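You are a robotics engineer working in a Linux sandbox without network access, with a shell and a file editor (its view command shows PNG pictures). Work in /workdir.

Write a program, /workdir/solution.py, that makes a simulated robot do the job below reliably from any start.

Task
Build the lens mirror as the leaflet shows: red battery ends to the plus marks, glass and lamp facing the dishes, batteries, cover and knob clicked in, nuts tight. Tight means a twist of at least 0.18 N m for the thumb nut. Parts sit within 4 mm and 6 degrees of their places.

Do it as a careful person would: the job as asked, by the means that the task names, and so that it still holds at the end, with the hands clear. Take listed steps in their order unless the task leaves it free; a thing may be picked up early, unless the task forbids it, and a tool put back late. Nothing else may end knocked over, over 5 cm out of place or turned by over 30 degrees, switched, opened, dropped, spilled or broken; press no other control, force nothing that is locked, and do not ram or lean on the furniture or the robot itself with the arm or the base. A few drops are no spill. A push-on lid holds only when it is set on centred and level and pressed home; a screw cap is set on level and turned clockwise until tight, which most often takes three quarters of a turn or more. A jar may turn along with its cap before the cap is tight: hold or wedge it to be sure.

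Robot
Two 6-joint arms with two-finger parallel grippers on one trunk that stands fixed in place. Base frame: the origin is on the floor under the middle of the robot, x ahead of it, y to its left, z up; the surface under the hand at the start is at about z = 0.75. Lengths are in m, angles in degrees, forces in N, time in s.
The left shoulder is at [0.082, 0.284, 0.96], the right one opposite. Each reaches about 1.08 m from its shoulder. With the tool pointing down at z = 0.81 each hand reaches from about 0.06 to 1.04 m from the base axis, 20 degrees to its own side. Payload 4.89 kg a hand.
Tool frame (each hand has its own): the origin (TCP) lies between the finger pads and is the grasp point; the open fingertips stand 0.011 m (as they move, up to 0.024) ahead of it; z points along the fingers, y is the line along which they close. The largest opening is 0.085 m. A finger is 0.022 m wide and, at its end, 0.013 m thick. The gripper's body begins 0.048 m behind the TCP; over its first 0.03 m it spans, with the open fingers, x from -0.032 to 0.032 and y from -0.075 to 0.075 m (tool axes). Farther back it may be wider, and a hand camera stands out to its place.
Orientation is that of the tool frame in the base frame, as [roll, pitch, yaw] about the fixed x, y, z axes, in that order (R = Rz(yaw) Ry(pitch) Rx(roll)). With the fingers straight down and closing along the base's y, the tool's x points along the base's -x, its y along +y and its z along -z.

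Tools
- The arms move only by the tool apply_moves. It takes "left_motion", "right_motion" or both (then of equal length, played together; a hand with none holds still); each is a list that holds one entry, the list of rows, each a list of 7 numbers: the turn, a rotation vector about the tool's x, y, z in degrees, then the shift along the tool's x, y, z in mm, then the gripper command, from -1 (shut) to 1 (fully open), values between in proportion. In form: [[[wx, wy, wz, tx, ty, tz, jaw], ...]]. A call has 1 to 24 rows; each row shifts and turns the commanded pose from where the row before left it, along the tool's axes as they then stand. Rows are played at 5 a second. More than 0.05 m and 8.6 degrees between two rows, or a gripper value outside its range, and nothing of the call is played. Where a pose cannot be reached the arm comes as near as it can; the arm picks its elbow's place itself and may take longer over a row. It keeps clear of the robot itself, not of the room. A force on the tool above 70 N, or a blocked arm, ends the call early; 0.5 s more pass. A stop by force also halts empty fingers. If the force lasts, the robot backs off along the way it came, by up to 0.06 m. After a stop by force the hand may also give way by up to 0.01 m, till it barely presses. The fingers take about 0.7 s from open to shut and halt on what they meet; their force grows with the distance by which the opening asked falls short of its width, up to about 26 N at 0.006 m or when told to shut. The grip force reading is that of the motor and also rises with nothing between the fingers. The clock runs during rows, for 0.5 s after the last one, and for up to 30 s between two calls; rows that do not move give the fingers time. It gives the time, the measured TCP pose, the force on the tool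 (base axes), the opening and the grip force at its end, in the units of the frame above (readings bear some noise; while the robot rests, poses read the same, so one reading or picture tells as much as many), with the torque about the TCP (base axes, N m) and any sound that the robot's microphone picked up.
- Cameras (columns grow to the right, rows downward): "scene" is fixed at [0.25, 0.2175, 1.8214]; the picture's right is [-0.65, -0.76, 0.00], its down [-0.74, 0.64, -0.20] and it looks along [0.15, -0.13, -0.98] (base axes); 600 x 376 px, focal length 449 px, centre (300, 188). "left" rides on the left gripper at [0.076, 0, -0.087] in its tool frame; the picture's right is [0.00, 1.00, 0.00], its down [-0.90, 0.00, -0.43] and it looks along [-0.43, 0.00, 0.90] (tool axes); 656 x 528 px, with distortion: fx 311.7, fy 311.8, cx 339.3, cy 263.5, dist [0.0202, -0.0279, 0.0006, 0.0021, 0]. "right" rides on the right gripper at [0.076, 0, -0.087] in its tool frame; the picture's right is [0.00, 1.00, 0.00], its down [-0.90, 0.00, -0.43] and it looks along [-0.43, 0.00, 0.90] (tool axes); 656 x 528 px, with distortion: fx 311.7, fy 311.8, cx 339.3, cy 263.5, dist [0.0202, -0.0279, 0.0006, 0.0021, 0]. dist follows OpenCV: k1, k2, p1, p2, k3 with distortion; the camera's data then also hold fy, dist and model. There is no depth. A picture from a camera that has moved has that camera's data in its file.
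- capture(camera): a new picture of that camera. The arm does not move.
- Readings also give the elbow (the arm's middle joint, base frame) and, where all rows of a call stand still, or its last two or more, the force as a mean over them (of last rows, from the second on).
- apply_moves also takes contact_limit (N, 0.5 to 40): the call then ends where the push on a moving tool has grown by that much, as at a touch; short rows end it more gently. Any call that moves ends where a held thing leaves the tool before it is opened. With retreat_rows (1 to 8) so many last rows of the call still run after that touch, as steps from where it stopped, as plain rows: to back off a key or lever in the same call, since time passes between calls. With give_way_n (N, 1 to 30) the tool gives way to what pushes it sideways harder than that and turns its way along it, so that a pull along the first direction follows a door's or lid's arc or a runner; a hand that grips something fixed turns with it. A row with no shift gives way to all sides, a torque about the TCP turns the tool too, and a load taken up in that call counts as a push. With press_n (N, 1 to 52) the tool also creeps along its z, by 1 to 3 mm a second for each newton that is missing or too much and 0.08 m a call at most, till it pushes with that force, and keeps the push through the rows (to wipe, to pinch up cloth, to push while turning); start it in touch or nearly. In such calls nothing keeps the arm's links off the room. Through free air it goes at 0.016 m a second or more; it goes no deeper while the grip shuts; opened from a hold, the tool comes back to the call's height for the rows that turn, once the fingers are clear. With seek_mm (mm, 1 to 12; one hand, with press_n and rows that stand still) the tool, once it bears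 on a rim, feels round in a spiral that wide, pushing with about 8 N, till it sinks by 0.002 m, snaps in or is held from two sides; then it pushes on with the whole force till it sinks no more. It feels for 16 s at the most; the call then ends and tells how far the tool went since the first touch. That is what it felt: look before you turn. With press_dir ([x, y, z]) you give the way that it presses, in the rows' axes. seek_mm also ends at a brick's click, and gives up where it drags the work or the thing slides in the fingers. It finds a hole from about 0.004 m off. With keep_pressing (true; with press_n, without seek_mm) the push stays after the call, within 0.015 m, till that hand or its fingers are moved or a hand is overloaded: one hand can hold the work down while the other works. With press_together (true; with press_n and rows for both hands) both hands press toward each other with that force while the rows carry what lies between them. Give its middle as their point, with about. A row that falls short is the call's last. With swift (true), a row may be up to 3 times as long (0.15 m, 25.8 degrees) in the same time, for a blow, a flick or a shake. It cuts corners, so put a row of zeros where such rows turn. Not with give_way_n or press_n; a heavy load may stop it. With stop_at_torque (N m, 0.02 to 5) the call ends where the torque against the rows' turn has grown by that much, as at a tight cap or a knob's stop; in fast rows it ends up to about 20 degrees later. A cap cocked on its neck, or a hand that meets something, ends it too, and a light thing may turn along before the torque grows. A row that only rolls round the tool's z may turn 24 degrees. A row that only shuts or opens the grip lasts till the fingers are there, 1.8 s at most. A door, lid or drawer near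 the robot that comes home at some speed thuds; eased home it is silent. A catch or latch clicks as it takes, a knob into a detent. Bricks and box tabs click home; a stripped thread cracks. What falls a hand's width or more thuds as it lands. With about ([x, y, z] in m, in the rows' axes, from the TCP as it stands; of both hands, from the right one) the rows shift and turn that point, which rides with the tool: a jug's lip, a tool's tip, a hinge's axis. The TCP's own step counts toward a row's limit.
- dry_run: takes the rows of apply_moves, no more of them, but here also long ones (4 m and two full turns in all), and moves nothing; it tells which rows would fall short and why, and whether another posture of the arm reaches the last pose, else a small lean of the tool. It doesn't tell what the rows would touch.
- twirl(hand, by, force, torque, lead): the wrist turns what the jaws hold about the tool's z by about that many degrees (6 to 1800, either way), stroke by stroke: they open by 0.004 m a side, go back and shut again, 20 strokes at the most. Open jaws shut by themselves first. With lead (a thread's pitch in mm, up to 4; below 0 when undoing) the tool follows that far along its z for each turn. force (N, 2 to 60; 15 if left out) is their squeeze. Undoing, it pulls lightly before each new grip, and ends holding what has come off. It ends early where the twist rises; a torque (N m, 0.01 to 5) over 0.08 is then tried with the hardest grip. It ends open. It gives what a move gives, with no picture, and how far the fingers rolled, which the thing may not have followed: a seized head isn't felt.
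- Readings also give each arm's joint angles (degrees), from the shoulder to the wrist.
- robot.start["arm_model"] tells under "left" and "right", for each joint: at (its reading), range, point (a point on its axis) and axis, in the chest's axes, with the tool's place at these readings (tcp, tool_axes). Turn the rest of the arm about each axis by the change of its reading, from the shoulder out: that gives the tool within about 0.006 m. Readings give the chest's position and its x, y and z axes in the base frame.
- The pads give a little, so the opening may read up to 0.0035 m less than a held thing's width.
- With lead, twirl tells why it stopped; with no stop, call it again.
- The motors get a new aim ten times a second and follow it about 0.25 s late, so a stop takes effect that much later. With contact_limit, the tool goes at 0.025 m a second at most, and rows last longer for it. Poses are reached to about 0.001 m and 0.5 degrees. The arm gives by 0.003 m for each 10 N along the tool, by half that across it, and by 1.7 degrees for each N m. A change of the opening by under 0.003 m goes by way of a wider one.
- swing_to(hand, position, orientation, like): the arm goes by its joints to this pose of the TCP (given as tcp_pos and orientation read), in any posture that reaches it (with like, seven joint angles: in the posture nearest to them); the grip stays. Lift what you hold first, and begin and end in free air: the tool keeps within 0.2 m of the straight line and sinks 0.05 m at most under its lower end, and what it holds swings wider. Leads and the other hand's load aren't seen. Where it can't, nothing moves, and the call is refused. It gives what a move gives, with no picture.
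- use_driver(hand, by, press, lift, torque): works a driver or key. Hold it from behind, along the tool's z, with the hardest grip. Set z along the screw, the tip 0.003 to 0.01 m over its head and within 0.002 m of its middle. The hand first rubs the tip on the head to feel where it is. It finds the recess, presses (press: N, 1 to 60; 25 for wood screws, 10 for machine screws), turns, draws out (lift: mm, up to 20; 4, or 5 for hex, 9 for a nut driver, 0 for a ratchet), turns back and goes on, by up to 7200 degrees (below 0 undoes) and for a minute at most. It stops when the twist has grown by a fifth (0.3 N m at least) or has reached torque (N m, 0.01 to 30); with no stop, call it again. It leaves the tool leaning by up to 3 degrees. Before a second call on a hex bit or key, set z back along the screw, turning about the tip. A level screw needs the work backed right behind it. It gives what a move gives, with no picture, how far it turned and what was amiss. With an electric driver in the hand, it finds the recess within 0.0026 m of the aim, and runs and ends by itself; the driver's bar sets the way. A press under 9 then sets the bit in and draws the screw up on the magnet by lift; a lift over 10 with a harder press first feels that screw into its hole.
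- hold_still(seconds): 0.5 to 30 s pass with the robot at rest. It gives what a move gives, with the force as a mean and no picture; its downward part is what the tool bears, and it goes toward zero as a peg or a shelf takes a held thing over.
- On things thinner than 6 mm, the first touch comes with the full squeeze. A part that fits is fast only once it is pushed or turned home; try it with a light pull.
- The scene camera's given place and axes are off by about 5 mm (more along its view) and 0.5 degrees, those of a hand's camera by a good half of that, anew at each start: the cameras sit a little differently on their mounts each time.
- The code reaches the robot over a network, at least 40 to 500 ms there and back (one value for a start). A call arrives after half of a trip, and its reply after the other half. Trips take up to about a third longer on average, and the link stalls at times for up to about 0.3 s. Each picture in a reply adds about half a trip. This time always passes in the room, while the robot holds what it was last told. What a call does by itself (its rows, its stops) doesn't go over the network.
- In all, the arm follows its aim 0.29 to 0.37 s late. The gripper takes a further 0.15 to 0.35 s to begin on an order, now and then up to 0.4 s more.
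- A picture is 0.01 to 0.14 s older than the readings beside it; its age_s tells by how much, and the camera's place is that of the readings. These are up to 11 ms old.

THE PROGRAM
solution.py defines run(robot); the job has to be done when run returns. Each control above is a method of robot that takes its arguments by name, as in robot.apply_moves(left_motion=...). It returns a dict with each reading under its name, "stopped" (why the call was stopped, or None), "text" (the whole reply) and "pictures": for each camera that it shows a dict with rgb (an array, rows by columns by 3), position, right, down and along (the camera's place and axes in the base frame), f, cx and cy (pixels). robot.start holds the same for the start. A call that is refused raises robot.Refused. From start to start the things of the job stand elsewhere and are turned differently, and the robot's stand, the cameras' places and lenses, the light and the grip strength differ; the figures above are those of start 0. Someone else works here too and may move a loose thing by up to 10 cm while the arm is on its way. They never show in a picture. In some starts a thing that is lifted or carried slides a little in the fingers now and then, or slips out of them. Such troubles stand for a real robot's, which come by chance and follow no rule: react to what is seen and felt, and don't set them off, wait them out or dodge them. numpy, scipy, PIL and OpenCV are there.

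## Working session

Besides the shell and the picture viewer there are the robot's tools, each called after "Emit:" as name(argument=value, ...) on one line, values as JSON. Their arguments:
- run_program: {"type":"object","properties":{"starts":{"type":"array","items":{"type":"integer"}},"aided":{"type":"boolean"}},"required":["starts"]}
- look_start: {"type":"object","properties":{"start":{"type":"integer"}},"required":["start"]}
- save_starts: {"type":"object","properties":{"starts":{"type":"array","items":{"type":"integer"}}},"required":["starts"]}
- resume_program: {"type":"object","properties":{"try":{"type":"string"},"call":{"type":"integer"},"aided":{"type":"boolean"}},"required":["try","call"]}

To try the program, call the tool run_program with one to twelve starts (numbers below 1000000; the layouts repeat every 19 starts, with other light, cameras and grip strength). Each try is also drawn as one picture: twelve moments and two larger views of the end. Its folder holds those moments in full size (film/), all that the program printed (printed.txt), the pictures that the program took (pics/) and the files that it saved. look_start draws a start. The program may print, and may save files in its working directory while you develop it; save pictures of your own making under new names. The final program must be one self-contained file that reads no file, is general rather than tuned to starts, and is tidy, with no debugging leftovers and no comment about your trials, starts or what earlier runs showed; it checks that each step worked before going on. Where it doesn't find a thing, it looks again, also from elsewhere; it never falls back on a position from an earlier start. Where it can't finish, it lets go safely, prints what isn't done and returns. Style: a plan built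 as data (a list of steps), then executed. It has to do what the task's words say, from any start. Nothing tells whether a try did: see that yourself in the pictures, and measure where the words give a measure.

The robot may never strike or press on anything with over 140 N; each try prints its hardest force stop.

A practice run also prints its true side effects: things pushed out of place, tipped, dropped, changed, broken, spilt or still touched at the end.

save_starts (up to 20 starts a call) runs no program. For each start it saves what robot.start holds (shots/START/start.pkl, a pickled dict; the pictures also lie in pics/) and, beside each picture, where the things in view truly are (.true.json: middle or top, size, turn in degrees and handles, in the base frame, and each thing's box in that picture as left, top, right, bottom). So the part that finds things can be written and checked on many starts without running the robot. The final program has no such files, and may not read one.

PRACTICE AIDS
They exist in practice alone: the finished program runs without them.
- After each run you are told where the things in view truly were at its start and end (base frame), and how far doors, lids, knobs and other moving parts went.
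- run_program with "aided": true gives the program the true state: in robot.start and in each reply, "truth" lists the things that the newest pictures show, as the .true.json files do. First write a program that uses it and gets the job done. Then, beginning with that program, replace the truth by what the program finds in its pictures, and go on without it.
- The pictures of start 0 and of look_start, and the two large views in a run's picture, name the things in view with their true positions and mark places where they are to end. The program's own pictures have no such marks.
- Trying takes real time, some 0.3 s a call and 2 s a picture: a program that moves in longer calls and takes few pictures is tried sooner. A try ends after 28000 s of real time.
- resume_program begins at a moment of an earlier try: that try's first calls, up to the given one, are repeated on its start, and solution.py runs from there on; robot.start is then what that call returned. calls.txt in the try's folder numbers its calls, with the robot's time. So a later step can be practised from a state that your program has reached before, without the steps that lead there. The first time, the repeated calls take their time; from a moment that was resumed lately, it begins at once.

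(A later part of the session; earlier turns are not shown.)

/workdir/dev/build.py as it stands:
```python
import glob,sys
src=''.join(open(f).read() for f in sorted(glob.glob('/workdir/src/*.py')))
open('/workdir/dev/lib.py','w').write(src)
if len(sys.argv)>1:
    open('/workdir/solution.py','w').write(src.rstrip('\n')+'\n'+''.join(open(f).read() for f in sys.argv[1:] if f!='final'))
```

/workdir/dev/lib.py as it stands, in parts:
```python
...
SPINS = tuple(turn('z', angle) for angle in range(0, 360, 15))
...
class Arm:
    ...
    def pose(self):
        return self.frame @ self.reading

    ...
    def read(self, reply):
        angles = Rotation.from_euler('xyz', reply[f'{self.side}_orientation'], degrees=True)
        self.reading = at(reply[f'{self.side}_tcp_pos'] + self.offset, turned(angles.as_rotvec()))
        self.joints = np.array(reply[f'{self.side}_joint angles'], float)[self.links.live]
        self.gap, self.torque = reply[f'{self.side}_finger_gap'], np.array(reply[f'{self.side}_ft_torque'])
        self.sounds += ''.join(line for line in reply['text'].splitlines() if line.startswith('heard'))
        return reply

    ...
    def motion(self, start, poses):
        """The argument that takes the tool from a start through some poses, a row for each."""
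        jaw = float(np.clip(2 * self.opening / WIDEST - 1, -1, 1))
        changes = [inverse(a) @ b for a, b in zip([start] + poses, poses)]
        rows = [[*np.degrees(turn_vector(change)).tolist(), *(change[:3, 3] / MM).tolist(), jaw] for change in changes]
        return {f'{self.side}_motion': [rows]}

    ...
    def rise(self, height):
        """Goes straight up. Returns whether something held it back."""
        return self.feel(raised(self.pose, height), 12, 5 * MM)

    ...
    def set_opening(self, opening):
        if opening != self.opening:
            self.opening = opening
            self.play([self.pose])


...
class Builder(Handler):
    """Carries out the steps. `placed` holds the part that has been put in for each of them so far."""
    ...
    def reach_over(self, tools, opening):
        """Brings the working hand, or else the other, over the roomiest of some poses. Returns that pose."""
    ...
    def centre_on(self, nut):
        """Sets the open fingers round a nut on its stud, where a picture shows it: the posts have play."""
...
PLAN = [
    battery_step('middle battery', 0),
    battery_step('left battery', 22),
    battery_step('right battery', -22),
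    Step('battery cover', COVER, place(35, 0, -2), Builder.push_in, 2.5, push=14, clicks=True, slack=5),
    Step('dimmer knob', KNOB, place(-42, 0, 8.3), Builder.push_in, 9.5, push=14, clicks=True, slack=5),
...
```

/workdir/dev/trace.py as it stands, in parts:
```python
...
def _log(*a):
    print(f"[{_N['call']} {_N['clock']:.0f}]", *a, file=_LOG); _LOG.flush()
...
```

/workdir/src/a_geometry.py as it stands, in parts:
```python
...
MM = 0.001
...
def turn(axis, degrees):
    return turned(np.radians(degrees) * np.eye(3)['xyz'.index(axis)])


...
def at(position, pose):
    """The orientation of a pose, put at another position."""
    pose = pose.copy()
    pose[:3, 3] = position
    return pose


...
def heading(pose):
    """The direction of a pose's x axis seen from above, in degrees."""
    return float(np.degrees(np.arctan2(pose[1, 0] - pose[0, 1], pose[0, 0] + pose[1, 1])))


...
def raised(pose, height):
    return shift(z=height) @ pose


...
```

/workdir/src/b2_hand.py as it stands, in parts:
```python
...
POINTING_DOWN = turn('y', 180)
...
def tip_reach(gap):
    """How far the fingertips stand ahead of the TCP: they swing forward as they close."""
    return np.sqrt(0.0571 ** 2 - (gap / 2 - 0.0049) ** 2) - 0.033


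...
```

```bash
sleep 120; cat /workdir/tmp/f1.txt /workdir/tmp/f2.txt
```

```text
0 64 batte:l h19 | batte:l h19 | batte:r narrow gap1 h19 | cover:l lean24 h19 | knob:r h29 | blue :r h19 | green:r h19 | post:l h18 | post:l h18 | mirro:r h132 | lamp :r h185 | nut:r h185 | nut:l h185
1 77 batte:l gap5 h52 | batte:l lean12 gap4 h19 | batte:l lean36 gap4 h19 | cover:l h19 | knob:r lean24 h29 | blue :r h19 | green:r h19 | post:l h18 | post:l h18 | mirro:r h132 | lamp :r h185 | nut:l h185 | nut:l lean24 h185
2 86 batte:l lean12 h92 | batte:l lean12 h19 | batte:l lean12 narrow gap1 h19 | cover:l lean12 h18 | knob:r h29 | blue :r h19 | green:l h19 | post:l h18 | post:l h18 | mirro:r h132 | lamp :r h185 | nut:l h185 | nut:r h185
3 62 batte:l h19 | batte:l h19 | batte:l lean36 h92 | cover:l w30 h19 | knob:r lean12 h29 | blue :r lean12 h19 | green:l h19 | post:l h18 | post:l h18 | mirro:r h132 | lamp :r h185 | nut:r h185 | nut:l lean12 h185
4 43 batte:l h19 | batte:l lean24 h19 | batte:l lean36 h92 | cover:l lean12 h18 | knob:r h29 | blue :r lean12 h19 | green:r h19 | post:l h18 | post:l h18 | mirro:r h132 | lamp :r h185 | nut:l h185 | nut:r h185
5 40 batte:r h19 | batte:l lean12 h32 | batte:l lean24 gap2 h19 | cover:l lean12 h19 | knob:r lean12 h29 | blue :r h19 | green:r lean12 h19 | post:l h18 | post:l h18 | mirro:r h132 | lamp :r h185 | nut:l h185 | nut:l h185
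6 61 batte:l h19 | batte:l lean12 h19 | batte:r narrow gap2 h19 | cover:r h19 | knob:r lean24 h29 | blue :l h32 | green:l h19 | post:l h18 | post:l h18 | mirro:r h132 | lamp :r h185 | nut:l h185 | nut:l h185
7 41 batte:l h19 | batte:l h19 | batte:l lean24 h19 | cover:l h19 | knob:r h29 | blue :r h19 | green:r lean12 h19 | post:l h18 | post:l h18 | mirro:r h132 | lamp :r h185 | nut:l h185 | nut:l h185
8 52 batte:l h19 | batte:r h19 | batte:l lean12 h19 | cover:l h52 | knob:r lean12 h29 | blue :r h19 | green:r h19 | post:l h18 | post:l h18 | mirro:r h132 | lamp :r lean12 narrow h185 | nut:l h185 | nut:l h185
9 88 batte:l h19 | batte:l gap5 h19 | batte:l STAGE w50 | cover:l h19 | knob:r lean24 h29 | blue :l h19 | green:r h19 | post:l h18 | post:l h18 | mirro:r h132 | lamp :r h185 | nut:r h185 | nut:r h185
10 60 batte:l lean12 h52 | batte:r lean12 h19 | batte:l STAGE w50 | cover:r h19 | knob:r h29 | blue :r h19 | green:r h35 | post:l h18 | post:l h18 | mirro:r h132 | lamp :r h185 | nut:l h185 | nut:l h185
11 101 batte:l h19 | batte:l h19 | batte:r h19 | cover:l h72 | dimmer knob !!no room [ 142.7 -191.4  -21.1] [20.  -4.6 97.2] | blue :r h19 | green:r h19 | post:l h18 | post:l h18 | mirro:r h132 | lamp :r h185 | nut:l h185 | nut:l h185
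12 85 batte:l lean12 h22 | batte:l lean12 h19 | batte:l STAGE lean24 gap4 w50 | cover:l lean12 h18 | knob:r h29 | blue :r h19 | green:r h32 | post:l h18 | post:l h18 | mirro:r h132 | lamp :r h185 | nut:l h185 | nut:l lean12 h185
13 55 batte:l h19 | batte:r lean24 h19 | batte:r narrow gap1 h19 | cover:l h19 | knob:r lean12 h29 | blue :r h19 | green:r lean12 h19 | post:l h18 | post:l h18 | mirro:r h132 | lamp :r narrow h185 | nut:l h185 | nut:r h185
14 54 batte:l lean12 h19 | batte:l narrow gap3 h19 | batte:l STAGE lean24 gap5 w50 | cover:l h19 | knob:r lean12 h29 | blue :r h19 | green:r h19 | post:l h18 | post:l h18 | mirro:r h132 | lamp :r h185 | nut:l h185 | nut:r lean12 h185
15 52 batte:r h19 | batte:l h19 | batte:l lean12 h52 | cover:l h32 | knob:l lean12 h29 | blue :l h19 | green:r lean12 h19 | post:l h18 | post:l h18 | mirro:r h132 | lamp :r h185 | nut:l h185 | nut:l lean12 h185
16 53 batte:l h19 | batte:l lean12 h19 | batte:l lean24 gap4 h92 | cover:l lean12 h18 | knob:r lean24 h29 | blue :r lean12 h19 | green:r h19 | post:l h18 | post:l h18 | mirro:r h132 | lamp :r lean24 gap4 h185 | nut:l h185 | nut:r h185
17 45 batte:l h19 | batte:l h72 | batte:l h19 | cover:l w30 h19 | knob:r lean24 h29 | blue :r h19 | green:r h19 | post:l h18 | post:l h18 | mirro:r h132 | lamp :l h185 | nut:l h185 | nut:r h185
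18 82 batte:l h19 | batte:l lean12 gap5 h52 | batte:l STAGE w50 | cover:l lean12 w30 h18 | knob:r lean24 h29 | blue :l h19 | green:l h19 | post:l h18 | post:l h18 | mirro:r h132 | lamp :r h185 | nut:l h185 | nut:l h185
```

```bash
cd /workdir/dev; cat > tight.py <<'E'
def _test(b, step, plan):
    nut = b.placed[step]; nut.pose = at(nut.pose[:3, 3], np.eye(4))
    top = raised(nut.pose, tip_reach(0.0255))
    b.reach_over([top @ s @ POINTING_DOWN for s in SPINS], 0.0375); arm = b.worker
    b.centre_on(nut); arm.set_opening(0.0); h0 = heading(arm.pose @ POINTING_DOWN)
    def truth():
        T = [t for t in _N['truth'] if t['name'] == 'thumb nut']
        t = min(T, key=lambda t: np.linalg.norm(np.array(t['centre']) - _N['foot'] - nut.pose[:3, 3])); return t['yaw']
    y0 = truth()
    for way, count in plan:
        out = []
        for k in range(count):
            arm.sounds = ''
            r = arm.read(arm.robot.r.apply_moves(**arm.motion(arm.pose, [arm.pose @ turn('z', 3 * way)] * 3))); _N['truth'] = r.get('truth') or _N['truth']
            wrap = lambda a: (a + 180) % 360 - 180
            out.append(f"{wrap(h0 - heading(arm.pose @ POINTING_DOWN)):.0f}/{wrap(y0 - truth()):.0f}/{arm.torque[2]:.2f}{arm.sounds}")
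            if abs(arm.torque[2]) > 0.75 or 'crack' in arm.sounds: break
        _log('TIGHT', step.name, way, ' '.join(out))
    arm.set_opening(0.0375); arm.rise(30 * MM)
_old_review = Builder.review
def _review(b):
    _old_review(b)
    if len(b.done) == len(PLAN):
        _test(b, PLAN[-1], [(1, 24)]); _test(b, PLAN[-2], [(-1, 12), (1, 24)])
Builder.review = _review
E
python build.py trace.py tight.py; cd ..; python -c "import solution" ; rm -f trace.txt
```

```text
(no output)
```

Emit:
run_program(starts=[1,2,3,4,5,6,9,10,12,13,14,18], aided=true)

```text
start 1: the program ran to its end; ended at 1232 s after 588 calls; force stops 0; side effects: none; picture: runs/012_start1/film.png
truly, at the start (base frame, m): grooved post middle [0.468, 0.284, 0.853], turned -90.0 degrees; lens dish middle [0.252, -0.015, 0.764], turned 136.0 degrees; grooved post middle [0.468, 0.214, 0.853], turned -90.0 degrees; lens dish middle [0.567, -0.114, 0.758], turned 164.0 degrees; round mirror middle [0.468, -0.183, 0.819], turned -90.0 degrees; lamp bar middle [0.405, -0.303, 0.76], turned 6.0 degrees; battery middle [0.373, 0.396, 0.757], turned -94.0 degrees; battery middle [0.281, 0.285, 0.763], turned 98.0 degrees; battery middle [0.594, 0.135, 0.757], turned 167.0 degrees; thumb nut middle [0.216, 0.092, 0.757], turned 126.0 degrees; thumb nut middle [0.262, 0.412, 0.757], turned 157.0 degrees; battery cover middle [0.451, 0.373, 0.762], turned 63.0 degrees; dimmer knob middle [0.505, -0.216, 0.763], turned 157.0 degrees; mirror leaflet middle [0.742, 0.076, 0.883], turned -81.0 degrees; wipes box middle [0.413, 0.53, 0.758], turned -95.0 degrees; mirror foot middle [0.373, 0.029, 0.775], turned -90.0 degrees
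truly, at the end (base frame, m): grooved post middle [0.369, -0.042, 0.857], turned 90.0 degrees; lens dish middle [0.332, 0.078, 0.786], turned 92.0 degrees; grooved post middle [0.37, 0.101, 0.857], turned -90.0 degrees; lens dish middle [0.332, -0.018, 0.786], turned 122.0 degrees; round mirror middle [0.369, 0.029, 0.859], turned -90.0 degrees; lamp bar middle [0.405, -0.303, 0.759], turned 6.0 degrees; thumb nut middle [0.216, 0.092, 0.757], turned 126.0 degrees; thumb nut middle [0.262, 0.412, 0.757], turned 157.0 degrees; battery cover middle [0.409, 0.029, 0.79], turned 90.0 degrees; dimmer knob middle [0.332, 0.03, 0.792], turned -160.0 degrees; bottle brush middle [0.378, -0.495, 0.812], turned -90.0 degrees; long peg middle [0.493, -0.555, 0.795], turned -90.0 degrees; long peg middle [0.493, -0.495, 0.795], turned -90.0 degrees; short peg middle [0.418, -0.54, 0.78], turned -90.0 degrees; wipes box middle [0.413, 0.53, 0.758], turned -95.0 degrees; long peg middle [0.493, -0.435, 0.795], turned -90.0 degrees
truly, parts that move: brown mailer right inner wall turns from 90 (shut) to 0 (open) degrees: -0 at the start, -0 to -0 on the way, -0 at the end; brown mailer right wall top turns from 90 (shut) to 0 (open) degrees: -0 at the start, -0 to -0 on the way, -0 at the end; brown mailer right back ear turns from 90 (shut) to 0 (open) degrees: 0 at the start, 0 to 0 on the way, 0 at the end
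done: middle battery
  left battery: the fingers met something on their way to the battery
done: left battery
done: right battery
done: battery cover
done: dimmer knob
done: blue dish
done: green dish
done: right post
done: left post
done: mirror
  lamp bar: the fingers have no room at the lamp bar
  lamp bar: the fingers have no room at the lamp bar
  lamp bar: the fingers have no room at the lamp bar
  lamp bar: the fingers have no room at the lamp bar
  lamp bar: the fingers have no room at the lamp bar
  lamp bar: the fingers have no room at the lamp bar
  lamp bar: the fingers have no room at the lamp bar
not done: lamp bar, right nut, left nut

start 2: the program ran to its end; ended at 1730 s after 806 calls; force stops 0; side effects: none; picture: runs/012_start2/film.png
truly, at the start (base frame, m): grooved post middle [0.518, 0.284, 0.853], turned -90.0 degrees; lens dish middle [0.31, 0.057, 0.764], turned -140.0 degrees; grooved post middle [0.518, 0.214, 0.853], turned -90.0 degrees; lens dish middle [0.411, -0.147, 0.764], turned -43.0 degrees; round mirror middle [0.518, -0.183, 0.819], turned -90.0 degrees; lamp bar middle [0.616, -0.023, 0.76], turned 51.0 degrees; battery middle [0.399, 0.282, 0.763], turned -156.0 degrees; battery middle [0.533, 0.133, 0.763], turned -65.0 degrees; battery middle [0.307, 0.319, 0.763], turned -180.0 degrees; thumb nut middle [0.489, 0.323, 0.763], turned 94.0 degrees; thumb nut middle [0.322, -0.074, 0.763], turned -74.0 degrees; battery cover middle [0.581, 0.27, 0.762], turned -103.0 degrees; dimmer knob middle [0.321, -0.17, 0.763], turned -23.0 degrees; mirror foot middle [0.423, 0.029, 0.775], turned -90.0 degrees; mirror board middle [0.433, 0.029, 0.766], turned -90.0 degrees; mirror leaflet middle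 [0.813, 0.12, 0.883], turned -89.0 degrees
truly, at the end (base frame, m): grooved post middle [0.419, -0.043, 0.857], turned 88.0 degrees; lens dish middle [0.382, 0.077, 0.786], turned -151.0 degrees; grooved post middle [0.42, 0.101, 0.857], turned -92.0 degrees; lens dish middle [0.38, -0.018, 0.786], turned -30.0 degrees; round mirror middle [0.419, 0.028, 0.859], turned -90.0 degrees; lamp bar middle [0.416, 0.029, 0.933], turned -91.0 degrees; thumb nut middle [0.42, 0.105, 0.947], turned 25.0 degrees; thumb nut middle [0.419, -0.048, 0.947], turned -113.0 degrees; battery cover middle [0.458, 0.028, 0.79], turned -91.0 degrees; dimmer knob middle [0.381, 0.029, 0.792], turned -7.0 degrees; bottle brush middle [0.428, -0.495, 0.812], turned -90.0 degrees; short peg middle [0.468, -0.54, 0.78], turned -90.0 degrees; long peg middle [0.543, -0.555, 0.795], turned -90.0 degrees; washed cap middle [0.361, -0.555, 0.767], turned -90.0 degrees; long peg middle [0.543, -0.495, 0.795], turned -90.0 degrees; washed cap middle [0.361, -0.495, 0.767], turned -90.0 degrees
truly, parts that move: brown mailer right inner wall turns from 90 (shut) to 0 (open) degrees: -0 at the start, -0 to -0 on the way, -0 at the end
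done: middle battery
done: left battery
done: right battery
  battery cover: the cover is no longer where it was
done: battery cover
done: dimmer knob
done: blue dish
done: green dish
done: right post
done: left post
done: mirror
done: lamp bar
done: right nut
done: left nut
the lens mirror is built

start 3: the program ran to its end; ended at 2102 s after 1127 calls; force stops 0; side effects: none; picture: runs/012_start3/film.png
truly, at the start (base frame, m): grooved post middle [0.468, 0.284, 0.853], turned -90.0 degrees; lens dish middle [0.228, 0.137, 0.758], turned 62.0 degrees; grooved post middle [0.468, 0.214, 0.853], turned -90.0 degrees; lens dish middle [0.534, -0.134, 0.758], turned -24.0 degrees; round mirror middle [0.468, -0.183, 0.819], turned -90.0 degrees; lamp bar middle [0.344, -0.181, 0.763], turned -66.0 degrees; battery middle [0.42, 0.336, 0.763], turned -47.0 degrees; battery middle [0.488, 0.082, 0.763], turned -124.0 degrees; battery middle [0.402, 0.235, 0.763], turned 81.0 degrees; thumb nut middle [0.238, 0.214, 0.757], turned -159.0 degrees; thumb nut middle [0.56, -0.06, 0.757], turned 68.0 degrees; battery cover middle [0.537, 0.163, 0.762], turned -179.0 degrees; dimmer knob middle [0.248, -0.028, 0.761], turned 154.0 degrees; mirror leaflet middle [0.709, 0.057, 0.883], turned -95.0 degrees; wipes box middle [0.413, 0.53, 0.758], turned -95.0 degrees; mirror foot middle [0.373, 0.029, 0.775], turned -90.0 degrees
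truly, at the end (base frame, m): grooved post middle [0.575, 0.088, 0.76], turned -166.0 degrees; lens dish middle [0.331, 0.077, 0.786], turned 25.0 degrees; grooved post middle [0.37, -0.043, 0.857], turned -90.0 degrees; lens dish middle [0.331, -0.019, 0.786], turned 31.0 degrees; round mirror middle [0.468, -0.183, 0.819], turned -90.0 degrees; lamp bar middle [0.344, -0.181, 0.763], turned -66.0 degrees; thumb nut middle [0.238, 0.214, 0.757], turned -159.0 degrees; thumb nut middle [0.56, -0.06, 0.757], turned 68.0 degrees; battery cover middle [0.409, 0.029, 0.79], turned -90.0 degrees; dimmer knob middle [0.332, 0.029, 0.792], turned 141.0 degrees; bottle brush middle [0.378, -0.495, 0.812], turned -90.0 degrees; long peg middle [0.493, -0.555, 0.795], turned -90.0 degrees; short peg middle [0.418, -0.54, 0.78], turned -90.0 degrees; long peg middle [0.493, -0.495, 0.795], turned -90.0 degrees; long peg middle [0.493, -0.435, 0.795], turned -90.0 degrees; short peg middle [0.418, -0.45, 0.78], turned -90.0 degrees
truly, parts that move: brown mailer right inner wall turns from 90 (shut) to 0 (open) degrees: -0 at the start, -0 to -0 on the way, -0 at the end
done: middle battery
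  left battery: the battery did not come up with the fingers
done: left battery
done: right battery
done: battery cover
done: dimmer knob
done: blue dish
done: green dish
  right post: the left hand was stopped on its way (stopped in row 14 (left hand): the held thing left the tool; the commanded pose is now the measured one)
done: right post
  left post: the post is no longer where it was
  left post: the left hand did not reach its aim
  left post: the left hand did not reach its aim
  left post: the right hand did not reach its aim
  left post: the right hand did not reach its aim
  left post: no post is to be seen
not done: left post, mirror, lamp bar, right nut, left nut

start 4: the program ran to its end; ended at 1836 s after 846 calls; force stops 0; side effects: none; picture: runs/012_start4/film.png
truly, at the start (base frame, m): grooved post middle [0.568, 0.234, 0.853], turned -90.0 degrees; lens dish middle [0.338, -0.209, 0.761], turned 118.0 degrees; grooved post middle [0.568, 0.164, 0.853], turned -90.0 degrees; lens dish middle [0.632, -0.238, 0.758], turned 42.0 degrees; round mirror middle [0.568, -0.233, 0.819], turned -90.0 degrees; lamp bar middle [0.476, -0.233, 0.763], turned -90.0 degrees; battery middle [0.583, 0.312, 0.757], turned -109.0 degrees; battery middle [0.653, 0.243, 0.757], turned 9.0 degrees; battery middle [0.439, 0.315, 0.757], turned -19.0 degrees; thumb nut middle [0.577, 0.073, 0.763], turned -85.0 degrees; thumb nut middle [0.637, -0.147, 0.757], turned 70.0 degrees; battery cover middle [0.506, 0.223, 0.764], turned 76.0 degrees; dimmer knob middle [0.336, -0.278, 0.757], turned 6.0 degrees; long peg middle [0.593, -0.485, 0.795], turned -90.0 degrees; short peg middle [0.518, -0.5, 0.78], turned -90.0 degrees; long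 peg middle [0.593, -0.545, 0.795], turned -90.0 degrees
truly, at the end (base frame, m): grooved post middle [0.469, -0.093, 0.857], turned 88.0 degrees; lens dish middle [0.433, 0.027, 0.786], turned 163.0 degrees; grooved post middle [0.47, 0.051, 0.857], turned -92.0 degrees; lens dish middle [0.432, -0.068, 0.786], turned 9.0 degrees; round mirror middle [0.47, -0.021, 0.859], turned -91.0 degrees; lamp bar middle [0.467, -0.021, 0.933], turned -90.0 degrees; thumb nut middle [0.469, -0.097, 0.947], turned -141.0 degrees; thumb nut middle [0.471, 0.055, 0.947], turned 56.0 degrees; battery cover middle [0.509, -0.021, 0.79], turned 90.0 degrees; dimmer knob middle [0.432, -0.021, 0.792], turned 35.0 degrees; bottle brush middle [0.478, -0.545, 0.812], turned -90.0 degrees; washed cap middle [0.411, -0.545, 0.767], turned -90.0 degrees; washed cap middle [0.411, -0.605, 0.767], turned -90.0 degrees; washed cap middle [0.411, -0.485, 0.767], turned -90.0 degrees; short peg middle [0.518, -0.59, 0.78], turned -90.0 degrees; short peg middle [0.518, -0.5, 0.78], turned -90.0 degrees
truly, parts that move: brown mailer right inner wall turns from 90 (shut) to 0 (open) degrees: -0 at the start, -0 to -0 on the way, -0 at the end; brown mailer right wall top turns from 90 (shut) to 0 (open) degrees: -0 at the start, -0 to -0 on the way, -0 at the end
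  middle battery: the left hand was stopped on its way (stopped in row 8 (left hand): the held thing left the tool; the commanded pose is now the measured one)
done: middle battery
  left battery: the left hand was stopped on its way (stopped in row 10 (left hand): the held thing left the tool; the commanded pose is now the measured one)
done: left battery
done: right battery
done: battery cover
done: dimmer knob
done: blue dish
done: green dish
done: right post
done: left post
done: mirror
done: lamp bar
done: right nut
done: left nut
the lens mirror is built

start 5: the program ran to its end; ended at 1781 s after 745 calls; force stops 0; side effects: none; picture: runs/012_start5/film.png
truly, at the start (base frame, m): grooved post middle [0.518, 0.184, 0.853], turned -90.0 degrees; lens dish middle [0.579, -0.315, 0.761], turned 129.0 degrees; grooved post middle [0.518, 0.114, 0.853], turned -90.0 degrees; lens dish middle [0.604, -0.135, 0.758], turned -81.0 degrees; round mirror middle [0.518, -0.283, 0.819], turned -90.0 degrees; lamp bar middle [0.384, -0.247, 0.763], turned 146.0 degrees; battery middle [0.363, 0.094, 0.763], turned -103.0 degrees; battery middle [0.529, 0.01, 0.763], turned 3.0 degrees; battery middle [0.606, 0.127, 0.757], turned 68.0 degrees; thumb nut middle [0.28, 0.064, 0.757], turned -98.0 degrees; thumb nut middle [0.478, 0.274, 0.757], turned 101.0 degrees; battery cover middle [0.366, 0.28, 0.761], turned 44.0 degrees; dimmer knob middle [0.339, -0.384, 0.762], turned -163.0 degrees; long peg middle [0.543, -0.535, 0.795], turned -90.0 degrees; long peg middle [0.543, -0.595, 0.795], turned -90.0 degrees; mirror leaflet middle [0.75, -0.187, 0.883], turned -90.0 degrees
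truly, at the end (base frame, m): grooved post middle [0.418, -0.143, 0.857], turned 88.0 degrees; lens dish middle [0.381, -0.022, 0.786], turned 163.0 degrees; grooved post middle [0.42, 0.001, 0.857], turned -93.0 degrees; lens dish middle [0.38, -0.118, 0.786], turned -66.0 degrees; round mirror middle [0.419, -0.071, 0.859], turned -91.0 degrees; lamp bar middle [0.416, -0.071, 0.933], turned -90.0 degrees; thumb nut middle [0.42, 0.005, 0.947], turned -139.0 degrees; thumb nut middle [0.418, -0.147, 0.947], turned 18.0 degrees; battery cover middle [0.458, -0.071, 0.79], turned 89.0 degrees; dimmer knob middle [0.381, -0.071, 0.792], turned -88.0 degrees; bottle brush middle [0.428, -0.595, 0.812], turned -90.0 degrees; short peg middle [0.468, -0.55, 0.78], turned -90.0 degrees; long peg middle [0.543, -0.535, 0.795], turned -90.0 degrees; long peg middle [0.543, -0.595, 0.795], turned -90.0 degrees; short peg middle [0.468, -0.64, 0.78], turned -90.0 degrees; washed cap middle [0.361, -0.535, 0.767], turned -90.0 degrees
truly, parts that move: brown mailer right inner wall turns from 90 (shut) to 0 (open) degrees: -0 at the start, -0 to -0 on the way, -0 at the end; brown mailer right wall top turns from 90 (shut) to 0 (open) degrees: -0 at the start, -0 to -0 on the way, -0 at the end; brown mailer right outer wall turns from 90 (shut) to 0 (open) degrees: -0 at the start, -0 to -0 on the way, -0 at the end
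done: middle battery
done: left battery
done: right battery
done: battery cover
done: dimmer knob
done: blue dish
done: green dish
done: right post
done: left post
done: mirror
done: lamp bar
done: right nut
done: left nut
the lens mirror is built

start 6: the program ran to its end; ended at 1563 s after 752 calls; force stops 0; side effects: none; picture: runs/012_start6/film.png
truly, at the start (base frame, m): grooved post middle [0.568, 0.184, 0.853], turned -90.0 degrees; lens dish middle [0.341, -0.042, 0.761], turned 93.0 degrees; grooved post middle [0.568, 0.114, 0.853], turned -90.0 degrees; lens dish middle [0.591, 0.035, 0.764], turned -144.0 degrees; round mirror middle [0.568, -0.283, 0.819], turned -90.0 degrees; lamp bar middle [0.456, -0.425, 0.757], turned 176.0 degrees; battery middle [0.501, 0.224, 0.763], turned 97.0 degrees; battery middle [0.502, 0.29, 0.757], turned 1.0 degrees; battery middle [0.568, -0.06, 0.763], turned 175.0 degrees; thumb nut middle [0.438, 0.232, 0.763], turned -124.0 degrees; thumb nut middle [0.635, 0.162, 0.757], turned -124.0 degrees; battery cover middle [0.622, -0.157, 0.763], turned -97.0 degrees; dimmer knob middle [0.601, -0.238, 0.763], turned 5.0 degrees; mirror leaflet middle [0.84, -0.061, 0.883], turned -99.0 degrees; wipes box middle [0.513, 0.43, 0.758], turned -95.0 degrees; mirror foot middle [0.473, -0.071, 0.775], turned -90.0 degrees
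truly, at the end (base frame, m): grooved post middle [0.468, -0.143, 0.857], turned 88.0 degrees; lens dish middle [0.432, -0.023, 0.786], turned 135.0 degrees; grooved post middle [0.469, 0.001, 0.857], turned -93.0 degrees; lens dish middle [0.43, -0.119, 0.786], turned -158.0 degrees; round mirror middle [0.468, -0.071, 0.859], turned -91.0 degrees; lamp bar middle [0.465, -0.071, 0.933], turned -90.0 degrees; thumb nut middle [0.468, -0.147, 0.947], turned 164.0 degrees; thumb nut middle [0.47, 0.005, 0.947], turned 172.0 degrees; battery cover middle [0.508, -0.072, 0.79], turned -91.0 degrees; dimmer knob middle [0.431, -0.071, 0.792], turned 32.0 degrees; bottle brush middle [0.478, -0.595, 0.812], turned -90.0 degrees; washed cap middle [0.411, -0.535, 0.767], turned -90.0 degrees; washed cap middle [0.411, -0.595, 0.767], turned -90.0 degrees; short peg middle [0.518, -0.55, 0.78], turned -90.0 degrees; washed cap middle [0.411, -0.655, 0.767], turned -90.0 degrees; short peg middle [0.518, -0.64, 0.78], turned -90.0 degrees
truly, parts that move: brown mailer right inner wall turns from 90 (shut) to 0 (open) degrees: -0 at the start, -0 to -0 on the way, -0 at the end; brown mailer right wall top turns from 90 (shut) to 0 (open) degrees: -0 at the start, -0 to -0 on the way, -0 at the end; brown mailer right outer wall turns from 90 (shut) to 0 (open) degrees: -0 at the start, -0 to -0 on the way, -0 at the end
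done: middle battery
done: left battery
done: right battery
done: battery cover
done: dimmer knob
done: blue dish
done: green dish
done: right post
done: left post
done: mirror
done: lamp bar
done: right nut
done: left nut
the lens mirror is built

start 9: the program ran to its end; ended at 1732 s after 843 calls; force stops 0; side effects: none; picture: runs/012_start9/film.png
truly, at the start (base frame, m): grooved post middle [0.518, 0.184, 0.853], turned -90.0 degrees; lens dish middle [0.62, -0.201, 0.758], turned 34.0 degrees; grooved post middle [0.518, 0.114, 0.853], turned -90.0 degrees; lens dish middle [0.58, -0.024, 0.758], turned -78.0 degrees; round mirror middle [0.518, -0.283, 0.819], turned -90.0 degrees; lamp bar middle [0.426, -0.283, 0.763], turned -90.0 degrees; battery middle [0.47, 0.053, 0.763], turned 89.0 degrees; battery middle [0.276, -0.028, 0.757], turned -89.0 degrees; battery middle [0.324, 0.26, 0.757], turned 93.0 degrees; thumb nut middle [0.317, -0.157, 0.763], turned 81.0 degrees; thumb nut middle [0.283, -0.214, 0.757], turned 150.0 degrees; battery cover middle [0.438, 0.229, 0.764], turned 54.0 degrees; dimmer knob middle [0.473, -0.309, 0.763], turned -36.0 degrees; long peg middle [0.543, -0.535, 0.795], turned -90.0 degrees; long peg middle [0.543, -0.595, 0.795], turned -90.0 degrees; short peg middle [0.468, -0.55, 0.78], turned -90.0 degrees
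truly, at the end (base frame, m): grooved post middle [0.419, -0.143, 0.858], turned 88.0 degrees; lens dish middle [0.381, -0.022, 0.786], turned 63.0 degrees; grooved post middle [0.419, 0.001, 0.858], turned -92.0 degrees; lens dish middle [0.381, -0.119, 0.786], turned -127.0 degrees; round mirror middle [0.419, -0.071, 0.859], turned -90.0 degrees; lamp bar middle [0.417, -0.071, 0.933], turned -89.0 degrees; thumb nut middle [0.419, -0.147, 0.947], turned 45.0 degrees; thumb nut middle [0.42, 0.005, 0.947], turned 124.0 degrees; battery cover middle [0.458, -0.071, 0.79], turned 89.0 degrees; dimmer knob middle [0.381, -0.071, 0.792], turned -7.0 degrees; bottle brush middle [0.428, -0.595, 0.812], turned -90.0 degrees; short peg middle [0.468, -0.55, 0.78], turned -90.0 degrees; long peg middle [0.543, -0.535, 0.795], turned -90.0 degrees; long peg middle [0.543, -0.595, 0.795], turned -90.0 degrees; washed cap middle [0.361, -0.535, 0.767], turned -90.0 degrees; short peg middle [0.468, -0.64, 0.78], turned -90.0 degrees
truly, parts that move: brown mailer right inner wall turns from 90 (shut) to 0 (open) degrees: -0 at the start, -0 to -0 on the way, -0 at the end; brown mailer right wall top turns from 90 (shut) to 0 (open) degrees: -0 at the start, -0 to -0 on the way, -0 at the end; brown mailer right outer wall turns from 90 (shut) to 0 (open) degrees: -0 at the start, -0 to -0 on the way, -0 at the end
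done: middle battery
  left battery: the battery is no longer where it was
done: left battery
done: right battery
done: battery cover
done: dimmer knob
done: blue dish
done: green dish
done: right post
done: left post
done: mirror
done: lamp bar
done: right nut
done: left nut
the lens mirror is built

start 10: the program ran to its end; ended at 1919 s after 787 calls; force stops 0; side effects: none; picture: runs/012_start10/film.png
truly, at the start (base frame, m): grooved post middle [0.618, 0.234, 0.853], turned -90.0 degrees; lens dish middle [0.676, -0.143, 0.761], turned 130.0 degrees; grooved post middle [0.618, 0.164, 0.853], turned -90.0 degrees; lens dish middle [0.396, -0.259, 0.762], turned 37.0 degrees; round mirror middle [0.618, -0.233, 0.819], turned -90.0 degrees; lamp bar middle [0.488, -0.238, 0.763], turned 103.0 degrees; battery middle [0.391, 0.244, 0.757], turned -178.0 degrees; battery middle [0.569, 0.21, 0.763], turned 71.0 degrees; battery middle [0.709, 0.047, 0.757], turned 34.0 degrees; thumb nut middle [0.372, 0.072, 0.757], turned 180.0 degrees; thumb nut middle [0.38, 0.16, 0.757], turned -107.0 degrees; battery cover middle [0.394, -0.087, 0.763], turned -76.0 degrees; dimmer knob middle [0.382, -0.395, 0.757], turned -164.0 degrees; wipes box middle [0.563, 0.48, 0.758], turned -95.0 degrees; long peg middle [0.643, -0.485, 0.795], turned -90.0 degrees; mirror leaflet middle [0.863, -0.095, 0.883], turned -87.0 degrees
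truly, at the end (base frame, m): grooved post middle [0.519, -0.092, 0.857], turned 89.0 degrees; lens dish middle [0.482, 0.028, 0.786], turned -179.0 degrees; grooved post middle [0.52, 0.051, 0.857], turned -92.0 degrees; lens dish middle [0.48, -0.069, 0.786], turned 82.0 degrees; round mirror middle [0.519, -0.021, 0.859], turned -90.0 degrees; lamp bar middle [0.516, -0.021, 0.933], turned -90.0 degrees; thumb nut middle [0.52, 0.055, 0.947], turned 160.0 degrees; thumb nut middle [0.519, -0.096, 0.947], turned -153.0 degrees; battery cover middle [0.558, -0.021, 0.79], turned -90.0 degrees; dimmer knob middle [0.481, -0.02, 0.792], turned -119.0 degrees; bottle brush middle [0.528, -0.545, 0.812], turned -90.0 degrees; washed cap middle [0.461, -0.545, 0.767], turned -90.0 degrees; washed cap middle [0.461, -0.605, 0.767], turned -90.0 degrees; washed cap middle [0.461, -0.485, 0.767], turned -90.0 degrees; short peg middle [0.568, -0.59, 0.78], turned -90.0 degrees; short peg middle [0.568, -0.5, 0.78], turned -90.0 degrees
truly, parts that move: brown mailer right inner wall turns from 90 (shut) to 0 (open) degrees: -0 at the start, -0 to -0 on the way, -0 at the end; brown mailer right wall top turns from 90 (shut) to 0 (open) degrees: -0 at the start, -0 to -0 on the way, -0 at the end
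done: middle battery
done: left battery
done: right battery
done: battery cover
done: dimmer knob
done: blue dish
done: green dish
done: right post
done: left post
done: mirror
done: lamp bar
done: right nut
done: left nut
the lens mirror is built

start 12: the program ran to its end; ended at 1713 s after 825 calls; force stops 0; side effects: none; picture: runs/012_start12/film.png
truly, at the start (base frame, m): grooved post middle [0.668, 0.134, 0.853], turned -90.0 degrees; lens dish middle [0.733, -0.238, 0.758], turned 13.0 degrees; grooved post middle [0.668, 0.064, 0.853], turned -90.0 degrees; lens dish middle [0.471, -0.157, 0.764], turned -179.0 degrees; round mirror middle [0.668, -0.333, 0.819], turned -90.0 degrees; lamp bar middle [0.538, -0.392, 0.763], turned 171.0 degrees; battery middle [0.582, 0.21, 0.76], turned 170.0 degrees; battery middle [0.538, 0.208, 0.76], turned -27.0 degrees; battery middle [0.644, 0.199, 0.757], turned -98.0 degrees; thumb nut middle [0.448, -0.013, 0.76], turned 165.0 degrees; thumb nut middle [0.419, 0.183, 0.757], turned -23.0 degrees; battery cover middle [0.755, 0.016, 0.76], turned -9.0 degrees; dimmer knob middle [0.414, -0.152, 0.757], turned 122.0 degrees; wipes box middle [0.613, 0.38, 0.758], turned -95.0 degrees; lens box middle [0.508, 0.385, 0.759], turned -86.0 degrees; mirror foot middle [0.573, -0.121, 0.775], turned -90.0 degrees
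truly, at the end (base frame, m): grooved post middle [0.569, -0.193, 0.857], turned 88.0 degrees; lens dish middle [0.532, -0.072, 0.786], turned 53.0 degrees; grooved post middle [0.57, -0.049, 0.857], turned -93.0 degrees; lens dish middle [0.531, -0.169, 0.786], turned 150.0 degrees; round mirror middle [0.57, -0.121, 0.859], turned -90.0 degrees; lamp bar middle [0.567, -0.122, 0.933], turned -90.0 degrees; thumb nut middle [0.57, -0.045, 0.947], turned 123.0 degrees; thumb nut middle [0.568, -0.197, 0.947], turned -116.0 degrees; battery cover middle [0.608, -0.121, 0.79], turned 89.0 degrees; dimmer knob middle [0.531, -0.12, 0.792], turned 119.0 degrees; bottle brush middle [0.578, -0.645, 0.812], turned -90.0 degrees; washed cap middle [0.511, -0.585, 0.767], turned -90.0 degrees; washed cap middle [0.511, -0.645, 0.767], turned -90.0 degrees; brown mailer right outer wall middle [0.546, 0.567, 0.751], turned to -0.0 degrees (shut 90.0, open 0.0); brown mailer right wall top middle [0.546, 0.535, 0.751], turned to -0.0 degrees (shut 90.0, open 0.0); washed cap middle [0.511, -0.705, 0.767], turned -90.0 degrees
truly, parts that move: brown mailer right front ear turns from 90 (shut) to 0 (open) degrees: -0 at the start, -0 to -0 on the way, -0 at the end; brown mailer right outer wall turns from 90 (shut) to 0 (open) degrees: -0 at the start, -0 to -0 on the way, -0 at the end; brown mailer right wall top turns from 90 (shut) to 0 (open) degrees: -0 at the start, -0 to -0 on the way, -0 at the end; brown mailer right inner wall turns from 90 (shut) to 0 (open) degrees: -0 at the start, -0 to -0 on the way, -0 at the end
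done: middle battery
  left battery: the left hand was stopped on its way (stopped in row 16 (left hand): the held thing left the tool; the commanded pose is now the measured one)
done: left battery
done: right battery
done: battery cover
done: dimmer knob
done: blue dish
done: green dish
done: right post
done: left post
done: mirror
done: lamp bar
done: right nut
done: left nut
the lens mirror is built

start 13: the program ran to its end; ended at 1660 s after 755 calls; force stops 0; side effects: none; picture: runs/012_start13/film.png
truly, at the start (base frame, m): grooved post middle [0.568, 0.284, 0.853], turned -90.0 degrees; lens dish middle [0.508, -0.235, 0.764], turned 41.0 degrees; grooved post middle [0.568, 0.214, 0.853], turned -90.0 degrees; lens dish middle [0.671, -0.059, 0.758], turned -148.0 degrees; round mirror middle [0.568, -0.183, 0.819], turned -90.0 degrees; lamp bar middle [0.324, -0.197, 0.757], turned -88.0 degrees; battery middle [0.458, 0.295, 0.763], turned 77.0 degrees; battery middle [0.601, 0.181, 0.763], turned -3.0 degrees; battery middle [0.429, -0.087, 0.763], turned 82.0 degrees; thumb nut middle [0.335, 0.027, 0.757], turned 23.0 degrees; thumb nut middle [0.317, 0.179, 0.757], turned -114.0 degrees; battery cover middle [0.638, 0.332, 0.762], turned -68.0 degrees; dimmer knob middle [0.522, -0.121, 0.763], turned 134.0 degrees; mirror foot middle [0.473, 0.029, 0.775], turned -90.0 degrees; long peg middle [0.593, -0.435, 0.795], turned -90.0 degrees; mirror board middle [0.483, 0.029, 0.766], turned -90.0 degrees
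truly, at the end (base frame, m): grooved post middle [0.469, -0.043, 0.857], turned 88.0 degrees; lens dish middle [0.431, 0.077, 0.786], turned 112.0 degrees; grooved post middle [0.47, 0.101, 0.857], turned -92.0 degrees; lens dish middle [0.431, -0.019, 0.786], turned -139.0 degrees; round mirror middle [0.469, 0.029, 0.859], turned -90.0 degrees; lamp bar middle [0.466, 0.03, 0.933], turned -90.0 degrees; thumb nut middle [0.468, -0.047, 0.947], turned -27.0 degrees; thumb nut middle [0.47, 0.105, 0.947], turned -151.0 degrees; battery cover middle [0.508, 0.029, 0.79], turned -91.0 degrees; dimmer knob middle [0.431, 0.029, 0.792], turned 150.0 degrees; bottle brush middle [0.478, -0.495, 0.812], turned -90.0 degrees; washed cap middle [0.411, -0.555, 0.767], turned -90.0 degrees; washed cap middle [0.411, -0.495, 0.767], turned -90.0 degrees; short peg middle [0.518, -0.54, 0.78], turned -90.0 degrees; lens box middle [0.408, 0.535, 0.759], turned -86.0 degrees; washed cap middle [0.411, -0.435, 0.767], turned -90.0 degrees
truly, parts that move: brown mailer right inner wall turns from 90 (shut) to 0 (open) degrees: -0 at the start, -0 to -0 on the way, -0 at the end
  middle battery: the battery is no longer where it was
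done: middle battery
done: left battery
done: right battery
done: battery cover
done: dimmer knob
done: blue dish
done: green dish
done: right post
done: left post
done: mirror
done: lamp bar
done: right nut
done: left nut
the lens mirror is built

start 14: the program ran to its end; ended at 1682 s after 811 calls; force stops 0; side effects: none; picture: runs/012_start14/film.png
truly, at the start (base frame, m): grooved post middle [0.618, 0.134, 0.853], turned -90.0 degrees; lens dish middle [0.404, -0.461, 0.758], turned 152.0 degrees; grooved post middle [0.618, 0.064, 0.853], turned -90.0 degrees; lens dish middle [0.526, -0.323, 0.764], turned 57.0 degrees; round mirror middle [0.618, -0.333, 0.819], turned -90.0 degrees; lamp bar middle [0.711, -0.299, 0.757], turned -88.0 degrees; battery middle [0.401, 0.067, 0.762], turned 98.0 degrees; battery middle [0.495, 0.117, 0.763], turned 154.0 degrees; battery middle [0.649, 0.099, 0.763], turned 3.0 degrees; thumb nut middle [0.677, -0.106, 0.757], turned -95.0 degrees; thumb nut middle [0.526, 0.224, 0.757], turned -77.0 degrees; battery cover middle [0.743, 0.114, 0.758], turned 89.0 degrees; dimmer knob middle [0.668, -0.326, 0.761], turned -132.0 degrees; long peg middle [0.643, -0.585, 0.795], turned -90.0 degrees; wipes box middle [0.563, 0.38, 0.758], turned -95.0 degrees; bottle brush middle [0.528, -0.645, 0.812], turned -90.0 degrees
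truly, at the end (base frame, m): grooved post middle [0.519, -0.192, 0.858], turned 88.0 degrees; lens dish middle [0.482, -0.073, 0.786], turned -150.0 degrees; grooved post middle [0.52, -0.049, 0.857], turned -92.0 degrees; lens dish middle [0.481, -0.169, 0.786], turned 70.0 degrees; round mirror middle [0.519, -0.121, 0.859], turned -90.0 degrees; lamp bar middle [0.517, -0.12, 0.933], turned -90.0 degrees; thumb nut middle [0.52, -0.045, 0.947], turned -129.0 degrees; thumb nut middle [0.519, -0.196, 0.947], turned -138.0 degrees; battery cover middle [0.559, -0.121, 0.79], turned 90.0 degrees; dimmer knob middle [0.482, -0.12, 0.792], turned -119.0 degrees; bottle brush middle [0.528, -0.645, 0.812], turned -90.0 degrees; washed cap middle [0.461, -0.585, 0.767], turned -90.0 degrees; washed cap middle [0.461, -0.645, 0.767], turned -90.0 degrees; short peg middle [0.568, -0.6, 0.78], turned -90.0 degrees; washed cap middle [0.461, -0.705, 0.767], turned -90.0 degrees; short peg middle [0.568, -0.69, 0.78], turned -90.0 degrees
truly, parts that move: brown mailer right front ear turns from 90 (shut) to 0 (open) degrees: -0 at the start, -0 to -0 on the way, -0 at the end; brown mailer right outer wall turns from 90 (shut) to 0 (open) degrees: -0 at the start, -0 to -0 on the way, -0 at the end; brown mailer right wall top turns from 90 (shut) to 0 (open) degrees: -0 at the start, -0 to -0 on the way, -0 at the end; brown mailer right inner wall turns from 90 (shut) to 0 (open) degrees: -0 at the start, -0 to -0 on the way, -0 at the end
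done: middle battery
done: left battery
done: right battery
  battery cover: the cover is no longer where it was
done: battery cover
done: dimmer knob
done: blue dish
done: green dish
done: right post
done: left post
done: mirror
done: lamp bar
done: right nut
done: left nut
the lens mirror is built

start 18: the program ran to its end; ended at 1831 s after 827 calls; force stops 0; side effects: none; picture: runs/012_start18/film.png
truly, at the start (base frame, m): grooved post middle [0.568, 0.134, 0.853], turned -90.0 degrees; lens dish middle [0.358, -0.089, 0.764], turned -63.0 degrees; grooved post middle [0.568, 0.064, 0.853], turned -90.0 degrees; lens dish middle [0.343, 0.046, 0.762], turned 114.0 degrees; round mirror middle [0.568, -0.333, 0.819], turned -90.0 degrees; lamp bar middle [0.59, -0.143, 0.763], turned 78.0 degrees; battery middle [0.471, 0.164, 0.763], turned -133.0 degrees; battery middle [0.532, -0.007, 0.763], turned -84.0 degrees; battery middle [0.543, 0.241, 0.757], turned 99.0 degrees; thumb nut middle [0.693, -0.061, 0.757], turned 117.0 degrees; thumb nut middle [0.346, 0.191, 0.758], turned 169.0 degrees; battery cover middle [0.642, 0.104, 0.762], turned -137.0 degrees; dimmer knob middle [0.627, -0.347, 0.757], turned 118.0 degrees; long peg middle [0.593, -0.585, 0.795], turned -90.0 degrees; wipes box middle [0.513, 0.38, 0.758], turned -95.0 degrees; lens box middle [0.408, 0.385, 0.759], turned -86.0 degrees
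truly, at the end (base frame, m): grooved post middle [0.47, -0.049, 0.857], turned -92.0 degrees; lens dish middle [0.431, -0.073, 0.786], turned -61.0 degrees; grooved post middle [0.469, -0.193, 0.857], turned 88.0 degrees; lens dish middle [0.432, -0.169, 0.786], turned 142.0 degrees; round mirror middle [0.469, -0.122, 0.859], turned -90.0 degrees; lamp bar middle [0.466, -0.121, 0.933], turned -90.0 degrees; thumb nut middle [0.47, -0.045, 0.947], turned 66.0 degrees; thumb nut middle [0.469, -0.197, 0.947], turned 73.0 degrees; battery cover middle [0.508, -0.121, 0.79], turned -90.0 degrees; dimmer knob middle [0.431, -0.121, 0.792], turned 148.0 degrees; bottle brush middle [0.478, -0.645, 0.812], turned -90.0 degrees; washed cap middle [0.411, -0.585, 0.767], turned -90.0 degrees; short peg middle [0.518, -0.6, 0.78], turned -90.0 degrees; washed cap middle [0.411, -0.645, 0.767], turned -90.0 degrees; brown mailer right outer wall middle [0.446, 0.567, 0.751], turned to -0.0 degrees (shut 90.0, open 0.0); brown mailer right wall top middle [0.446, 0.535, 0.751], turned to -0.0 degrees (shut 90.0, open 0.0)
truly, parts that move: brown mailer right outer wall turns from 90 (shut) to 0 (open) degrees: -0 at the start, -0 to -0 on the way, -0 at the end; brown mailer right wall top turns from 90 (shut) to 0 (open) degrees: -0 at the start, -0 to -0 on the way, -0 at the end; brown mailer right front ear turns from 90 (shut) to 0 (open) degrees: -0 at the start, -0 to -0 on the way, -0 at the end; brown mailer right inner wall turns from 90 (shut) to 0 (open) degrees: -0 at the start, -0 to -0 on the way, -0 at the end
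done: middle battery
done: left battery
done: right battery
done: battery cover
done: dimmer knob
done: blue dish
done: green dish
done: right post
done: left post
  mirror: the mirror does not sit right
done: mirror
done: lamp bar
done: right nut
done: left nut
the lens mirror is built
```

```bash
cd /workdir; cp -r src backup/src_012; for s in 2 4 6 10; do echo "== $s"; grep -h "TIGHT" runs/012_start$s/trace.txt | cut -d' ' -f4- | cut -c1-330; done; grep -h "twirl.*stopped" runs/012*/trace.txt | sed 's/.*\] \[\(.*\)\] f/f/' | cut -c1-170 | awk '{$1=$2=$3=$4=$5=$6=$7=$8="";print}' | sort | uniq -c
```

```text
== 2
left nut 1 3/2/0.23 5/4/0.20 8/7/0.25 11/9/0.36 14/12/0.28 17/14/0.33 20/15/0.31 23/16/0.34 27/16/0.25 30/17/0.21 32/17/0.21 36/17/0.17 39/17/0.14 42/17/0.05 45/17/0.17 47/18/0.22 50/18/0.31 53/19/0.27 57/19/0.25 59/20/0.24 62/20/0.21 66/20/0.19 69/21/0.18 72/21/0.12
right nut -1 -3/-1/-0.08 -6/-1/-0.11 -9/-1/-0.16 -11/-4/-0.16 -15/-7/-0.14 -18/-10/-0.08 -21/-13/-0.05 -24/-16/-0.12 -27/-19/-0.08 -30/-22/-0.04 -33/-25/0.00 -36/-28/-0.06
right nut 1 -33/-25/0.11 -30/-22/0.05 -27/-19/0.07 -24/-17/0.12 -21/-14/0.12 -18/-11/0.15 -15/-8/0.16 -12/-5/0.14 -9/-3/0.19 -6/0/0.24 -3/2/0.32 -1/4/0.29 3/7/0.31 5/9/0.27 8/12/0.32 11/14/0.37 15/15/0.31 17/15/0.24 21/16/0.26 24/16/0.22 27/16/0.18 30/16/0.15 33/16/0.14 36/16/0.13
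== 4
left nut 1 3/0/0.09 6/0/0.12 9/1/0.19 12/2/0.19 15/5/0.24 17/7/0.27 21/9/0.29 24/12/0.30 27/14/0.38 29/17/0.45 33/19/0.39 36/20/0.35 39/21/0.33 42/21/0.32 45/22/0.22 48/22/0.23 51/22/0.20 54/22/0.16 57/22/0.11 60/22/0.18 63/23/0.30 65/23/0.33 69/24/0.37 72/24/0.35
right nut -1 -3/-3/-0.16 -6/-6/-0.18 -9/-9/-0.04 -12/-12/-0.11 -15/-15/-0.12 -18/-18/-0.09 -21/-21/-0.05 -24/-24/-0.04 -27/-27/-0.05 -30/-30/0.00 -33/-33/-0.09 -36/-36/-0.03
right nut 1 -33/-33/0.02 -30/-30/0.07 -27/-27/0.07 -24/-24/0.04 -21/-21/0.06 -18/-18/0.09 -15/-15/0.09 -12/-13/0.15 -9/-10/0.13 -6/-7/0.22 -3/-4/0.21 -0/-2/0.21 3/1/0.20 6/3/0.30 9/6/0.26 11/8/0.34 15/11/0.32 18/13/0.30 20/15/0.36 23/18/0.37 27/18/0.34 30/19/0.32 33/19/0.33 36/20/0.27
== 6
left nut 1 3/2/0.25 6/5/0.30 9/8/0.37 11/10/0.33 15/13/0.34 18/15/0.40 20/18/0.40 23/20/0.35 26/20/0.34 29/20/0.28 33/21/0.27 36/21/0.27 39/21/0.24 42/22/0.18 45/22/0.18 48/22/0.17 51/22/0.28 53/23/0.39 56/23/0.45 59/24/0.33 62/24/0.38 65/25/0.31 69/25/0.28 72/25/0.24
right nut -1 -3/-3/-0.15 -6/-6/-0.10 -9/-9/-0.13 -12/-12/-0.09 -15/-15/-0.08 -18/-18/-0.05 -21/-21/-0.06 -24/-24/-0.03 -27/-27/-0.07 -30/-30/-0.03 -33/-33/-0.04 -36/-36/-0.04
right nut 1 -33/-34/0.07 -30/-31/0.04 -27/-28/0.05 -24/-25/0.06 -21/-22/0.11 -18/-19/0.11 -16/-16/0.13 -12/-13/0.10 -10/-10/0.20 -6/-7/0.18 -4/-5/0.22 -0/-5/0.15 2/-4/0.13 6/-4/0.10 9/-4/0.25 11/-2/0.27 14/1/0.25 17/3/0.29 20/6/0.30 23/8/0.31 26/11/0.38 29/13/0.35 32/15/0.37 35/18/0.39
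== 10
left nut 1 3/3/0.25 6/6/0.20 8/9/0.25 12/12/0.27 14/14/0.25 17/17/0.32 20/19/0.27 24/19/0.24 27/20/0.25 30/20/0.23 32/20/0.19 36/20/0.16 39/21/0.10 42/21/0.07 45/21/0.16 48/21/0.21 51/22/0.31 53/22/0.31 57/23/0.24 59/23/0.24 63/23/0.23 66/24/0.19 68/24/0.20 72/24/0.15
right nut -1 -3/-1/-0.13 -5/-1/-0.14 -8/-3/-0.17 -11/-6/-0.17 -14/-9/-0.18 -17/-12/-0.22 -21/-15/-0.16 -24/-18/-0.08 -27/-22/-0.06 -30/-25/-0.12 -33/-27/-0.12 -36/-30/-0.08
right nut 1 -33/-28/0.08 -30/-25/0.11 -27/-22/0.13 -24/-20/0.13 -21/-17/0.16 -18/-15/0.17 -15/-12/0.18 -12/-10/0.19 -9/-7/0.25 -6/-5/0.23 -3/-2/0.27 -0/0/0.25 3/2/0.25 5/5/0.35 8/6/0.26 12/6/0.26 15/7/0.26 18/7/0.19 21/7/0.18 24/7/0.18 27/7/0.13 30/7/0.09 33/7/0.06 36/8/0.02
      1         ['fingers rolled: 0.0', 'strokes: 2', 'stopped: the twist at the wrist rose to the torque asked for']
      1         ['fingers rolled: 1.0', 'strokes: 2', 'stopped: the twist at the wrist rose to the torque asked for']
      1         ['fingers rolled: 10.0', 'strokes: 2', 'stopped: the twist at the wrist rose to the torque asked for']
      4         ['fingers rolled: 26.0', 'strokes: 2', 'stopped: the twist at the wrist rose to the torque asked for']
      1         ['fingers rolled: 697.0', 'strokes: 6', 'stopped: the twist at the wrist rose to the torque asked for']
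      8         ['fingers rolled: 8.0', 'strokes: 2', 'stopped: the twist at the wrist rose to the torque asked for']
      4         ['fingers rolled: 9.0', 'strokes: 2', 'stopped: the twist at the wrist rose to the torque asked for']
```

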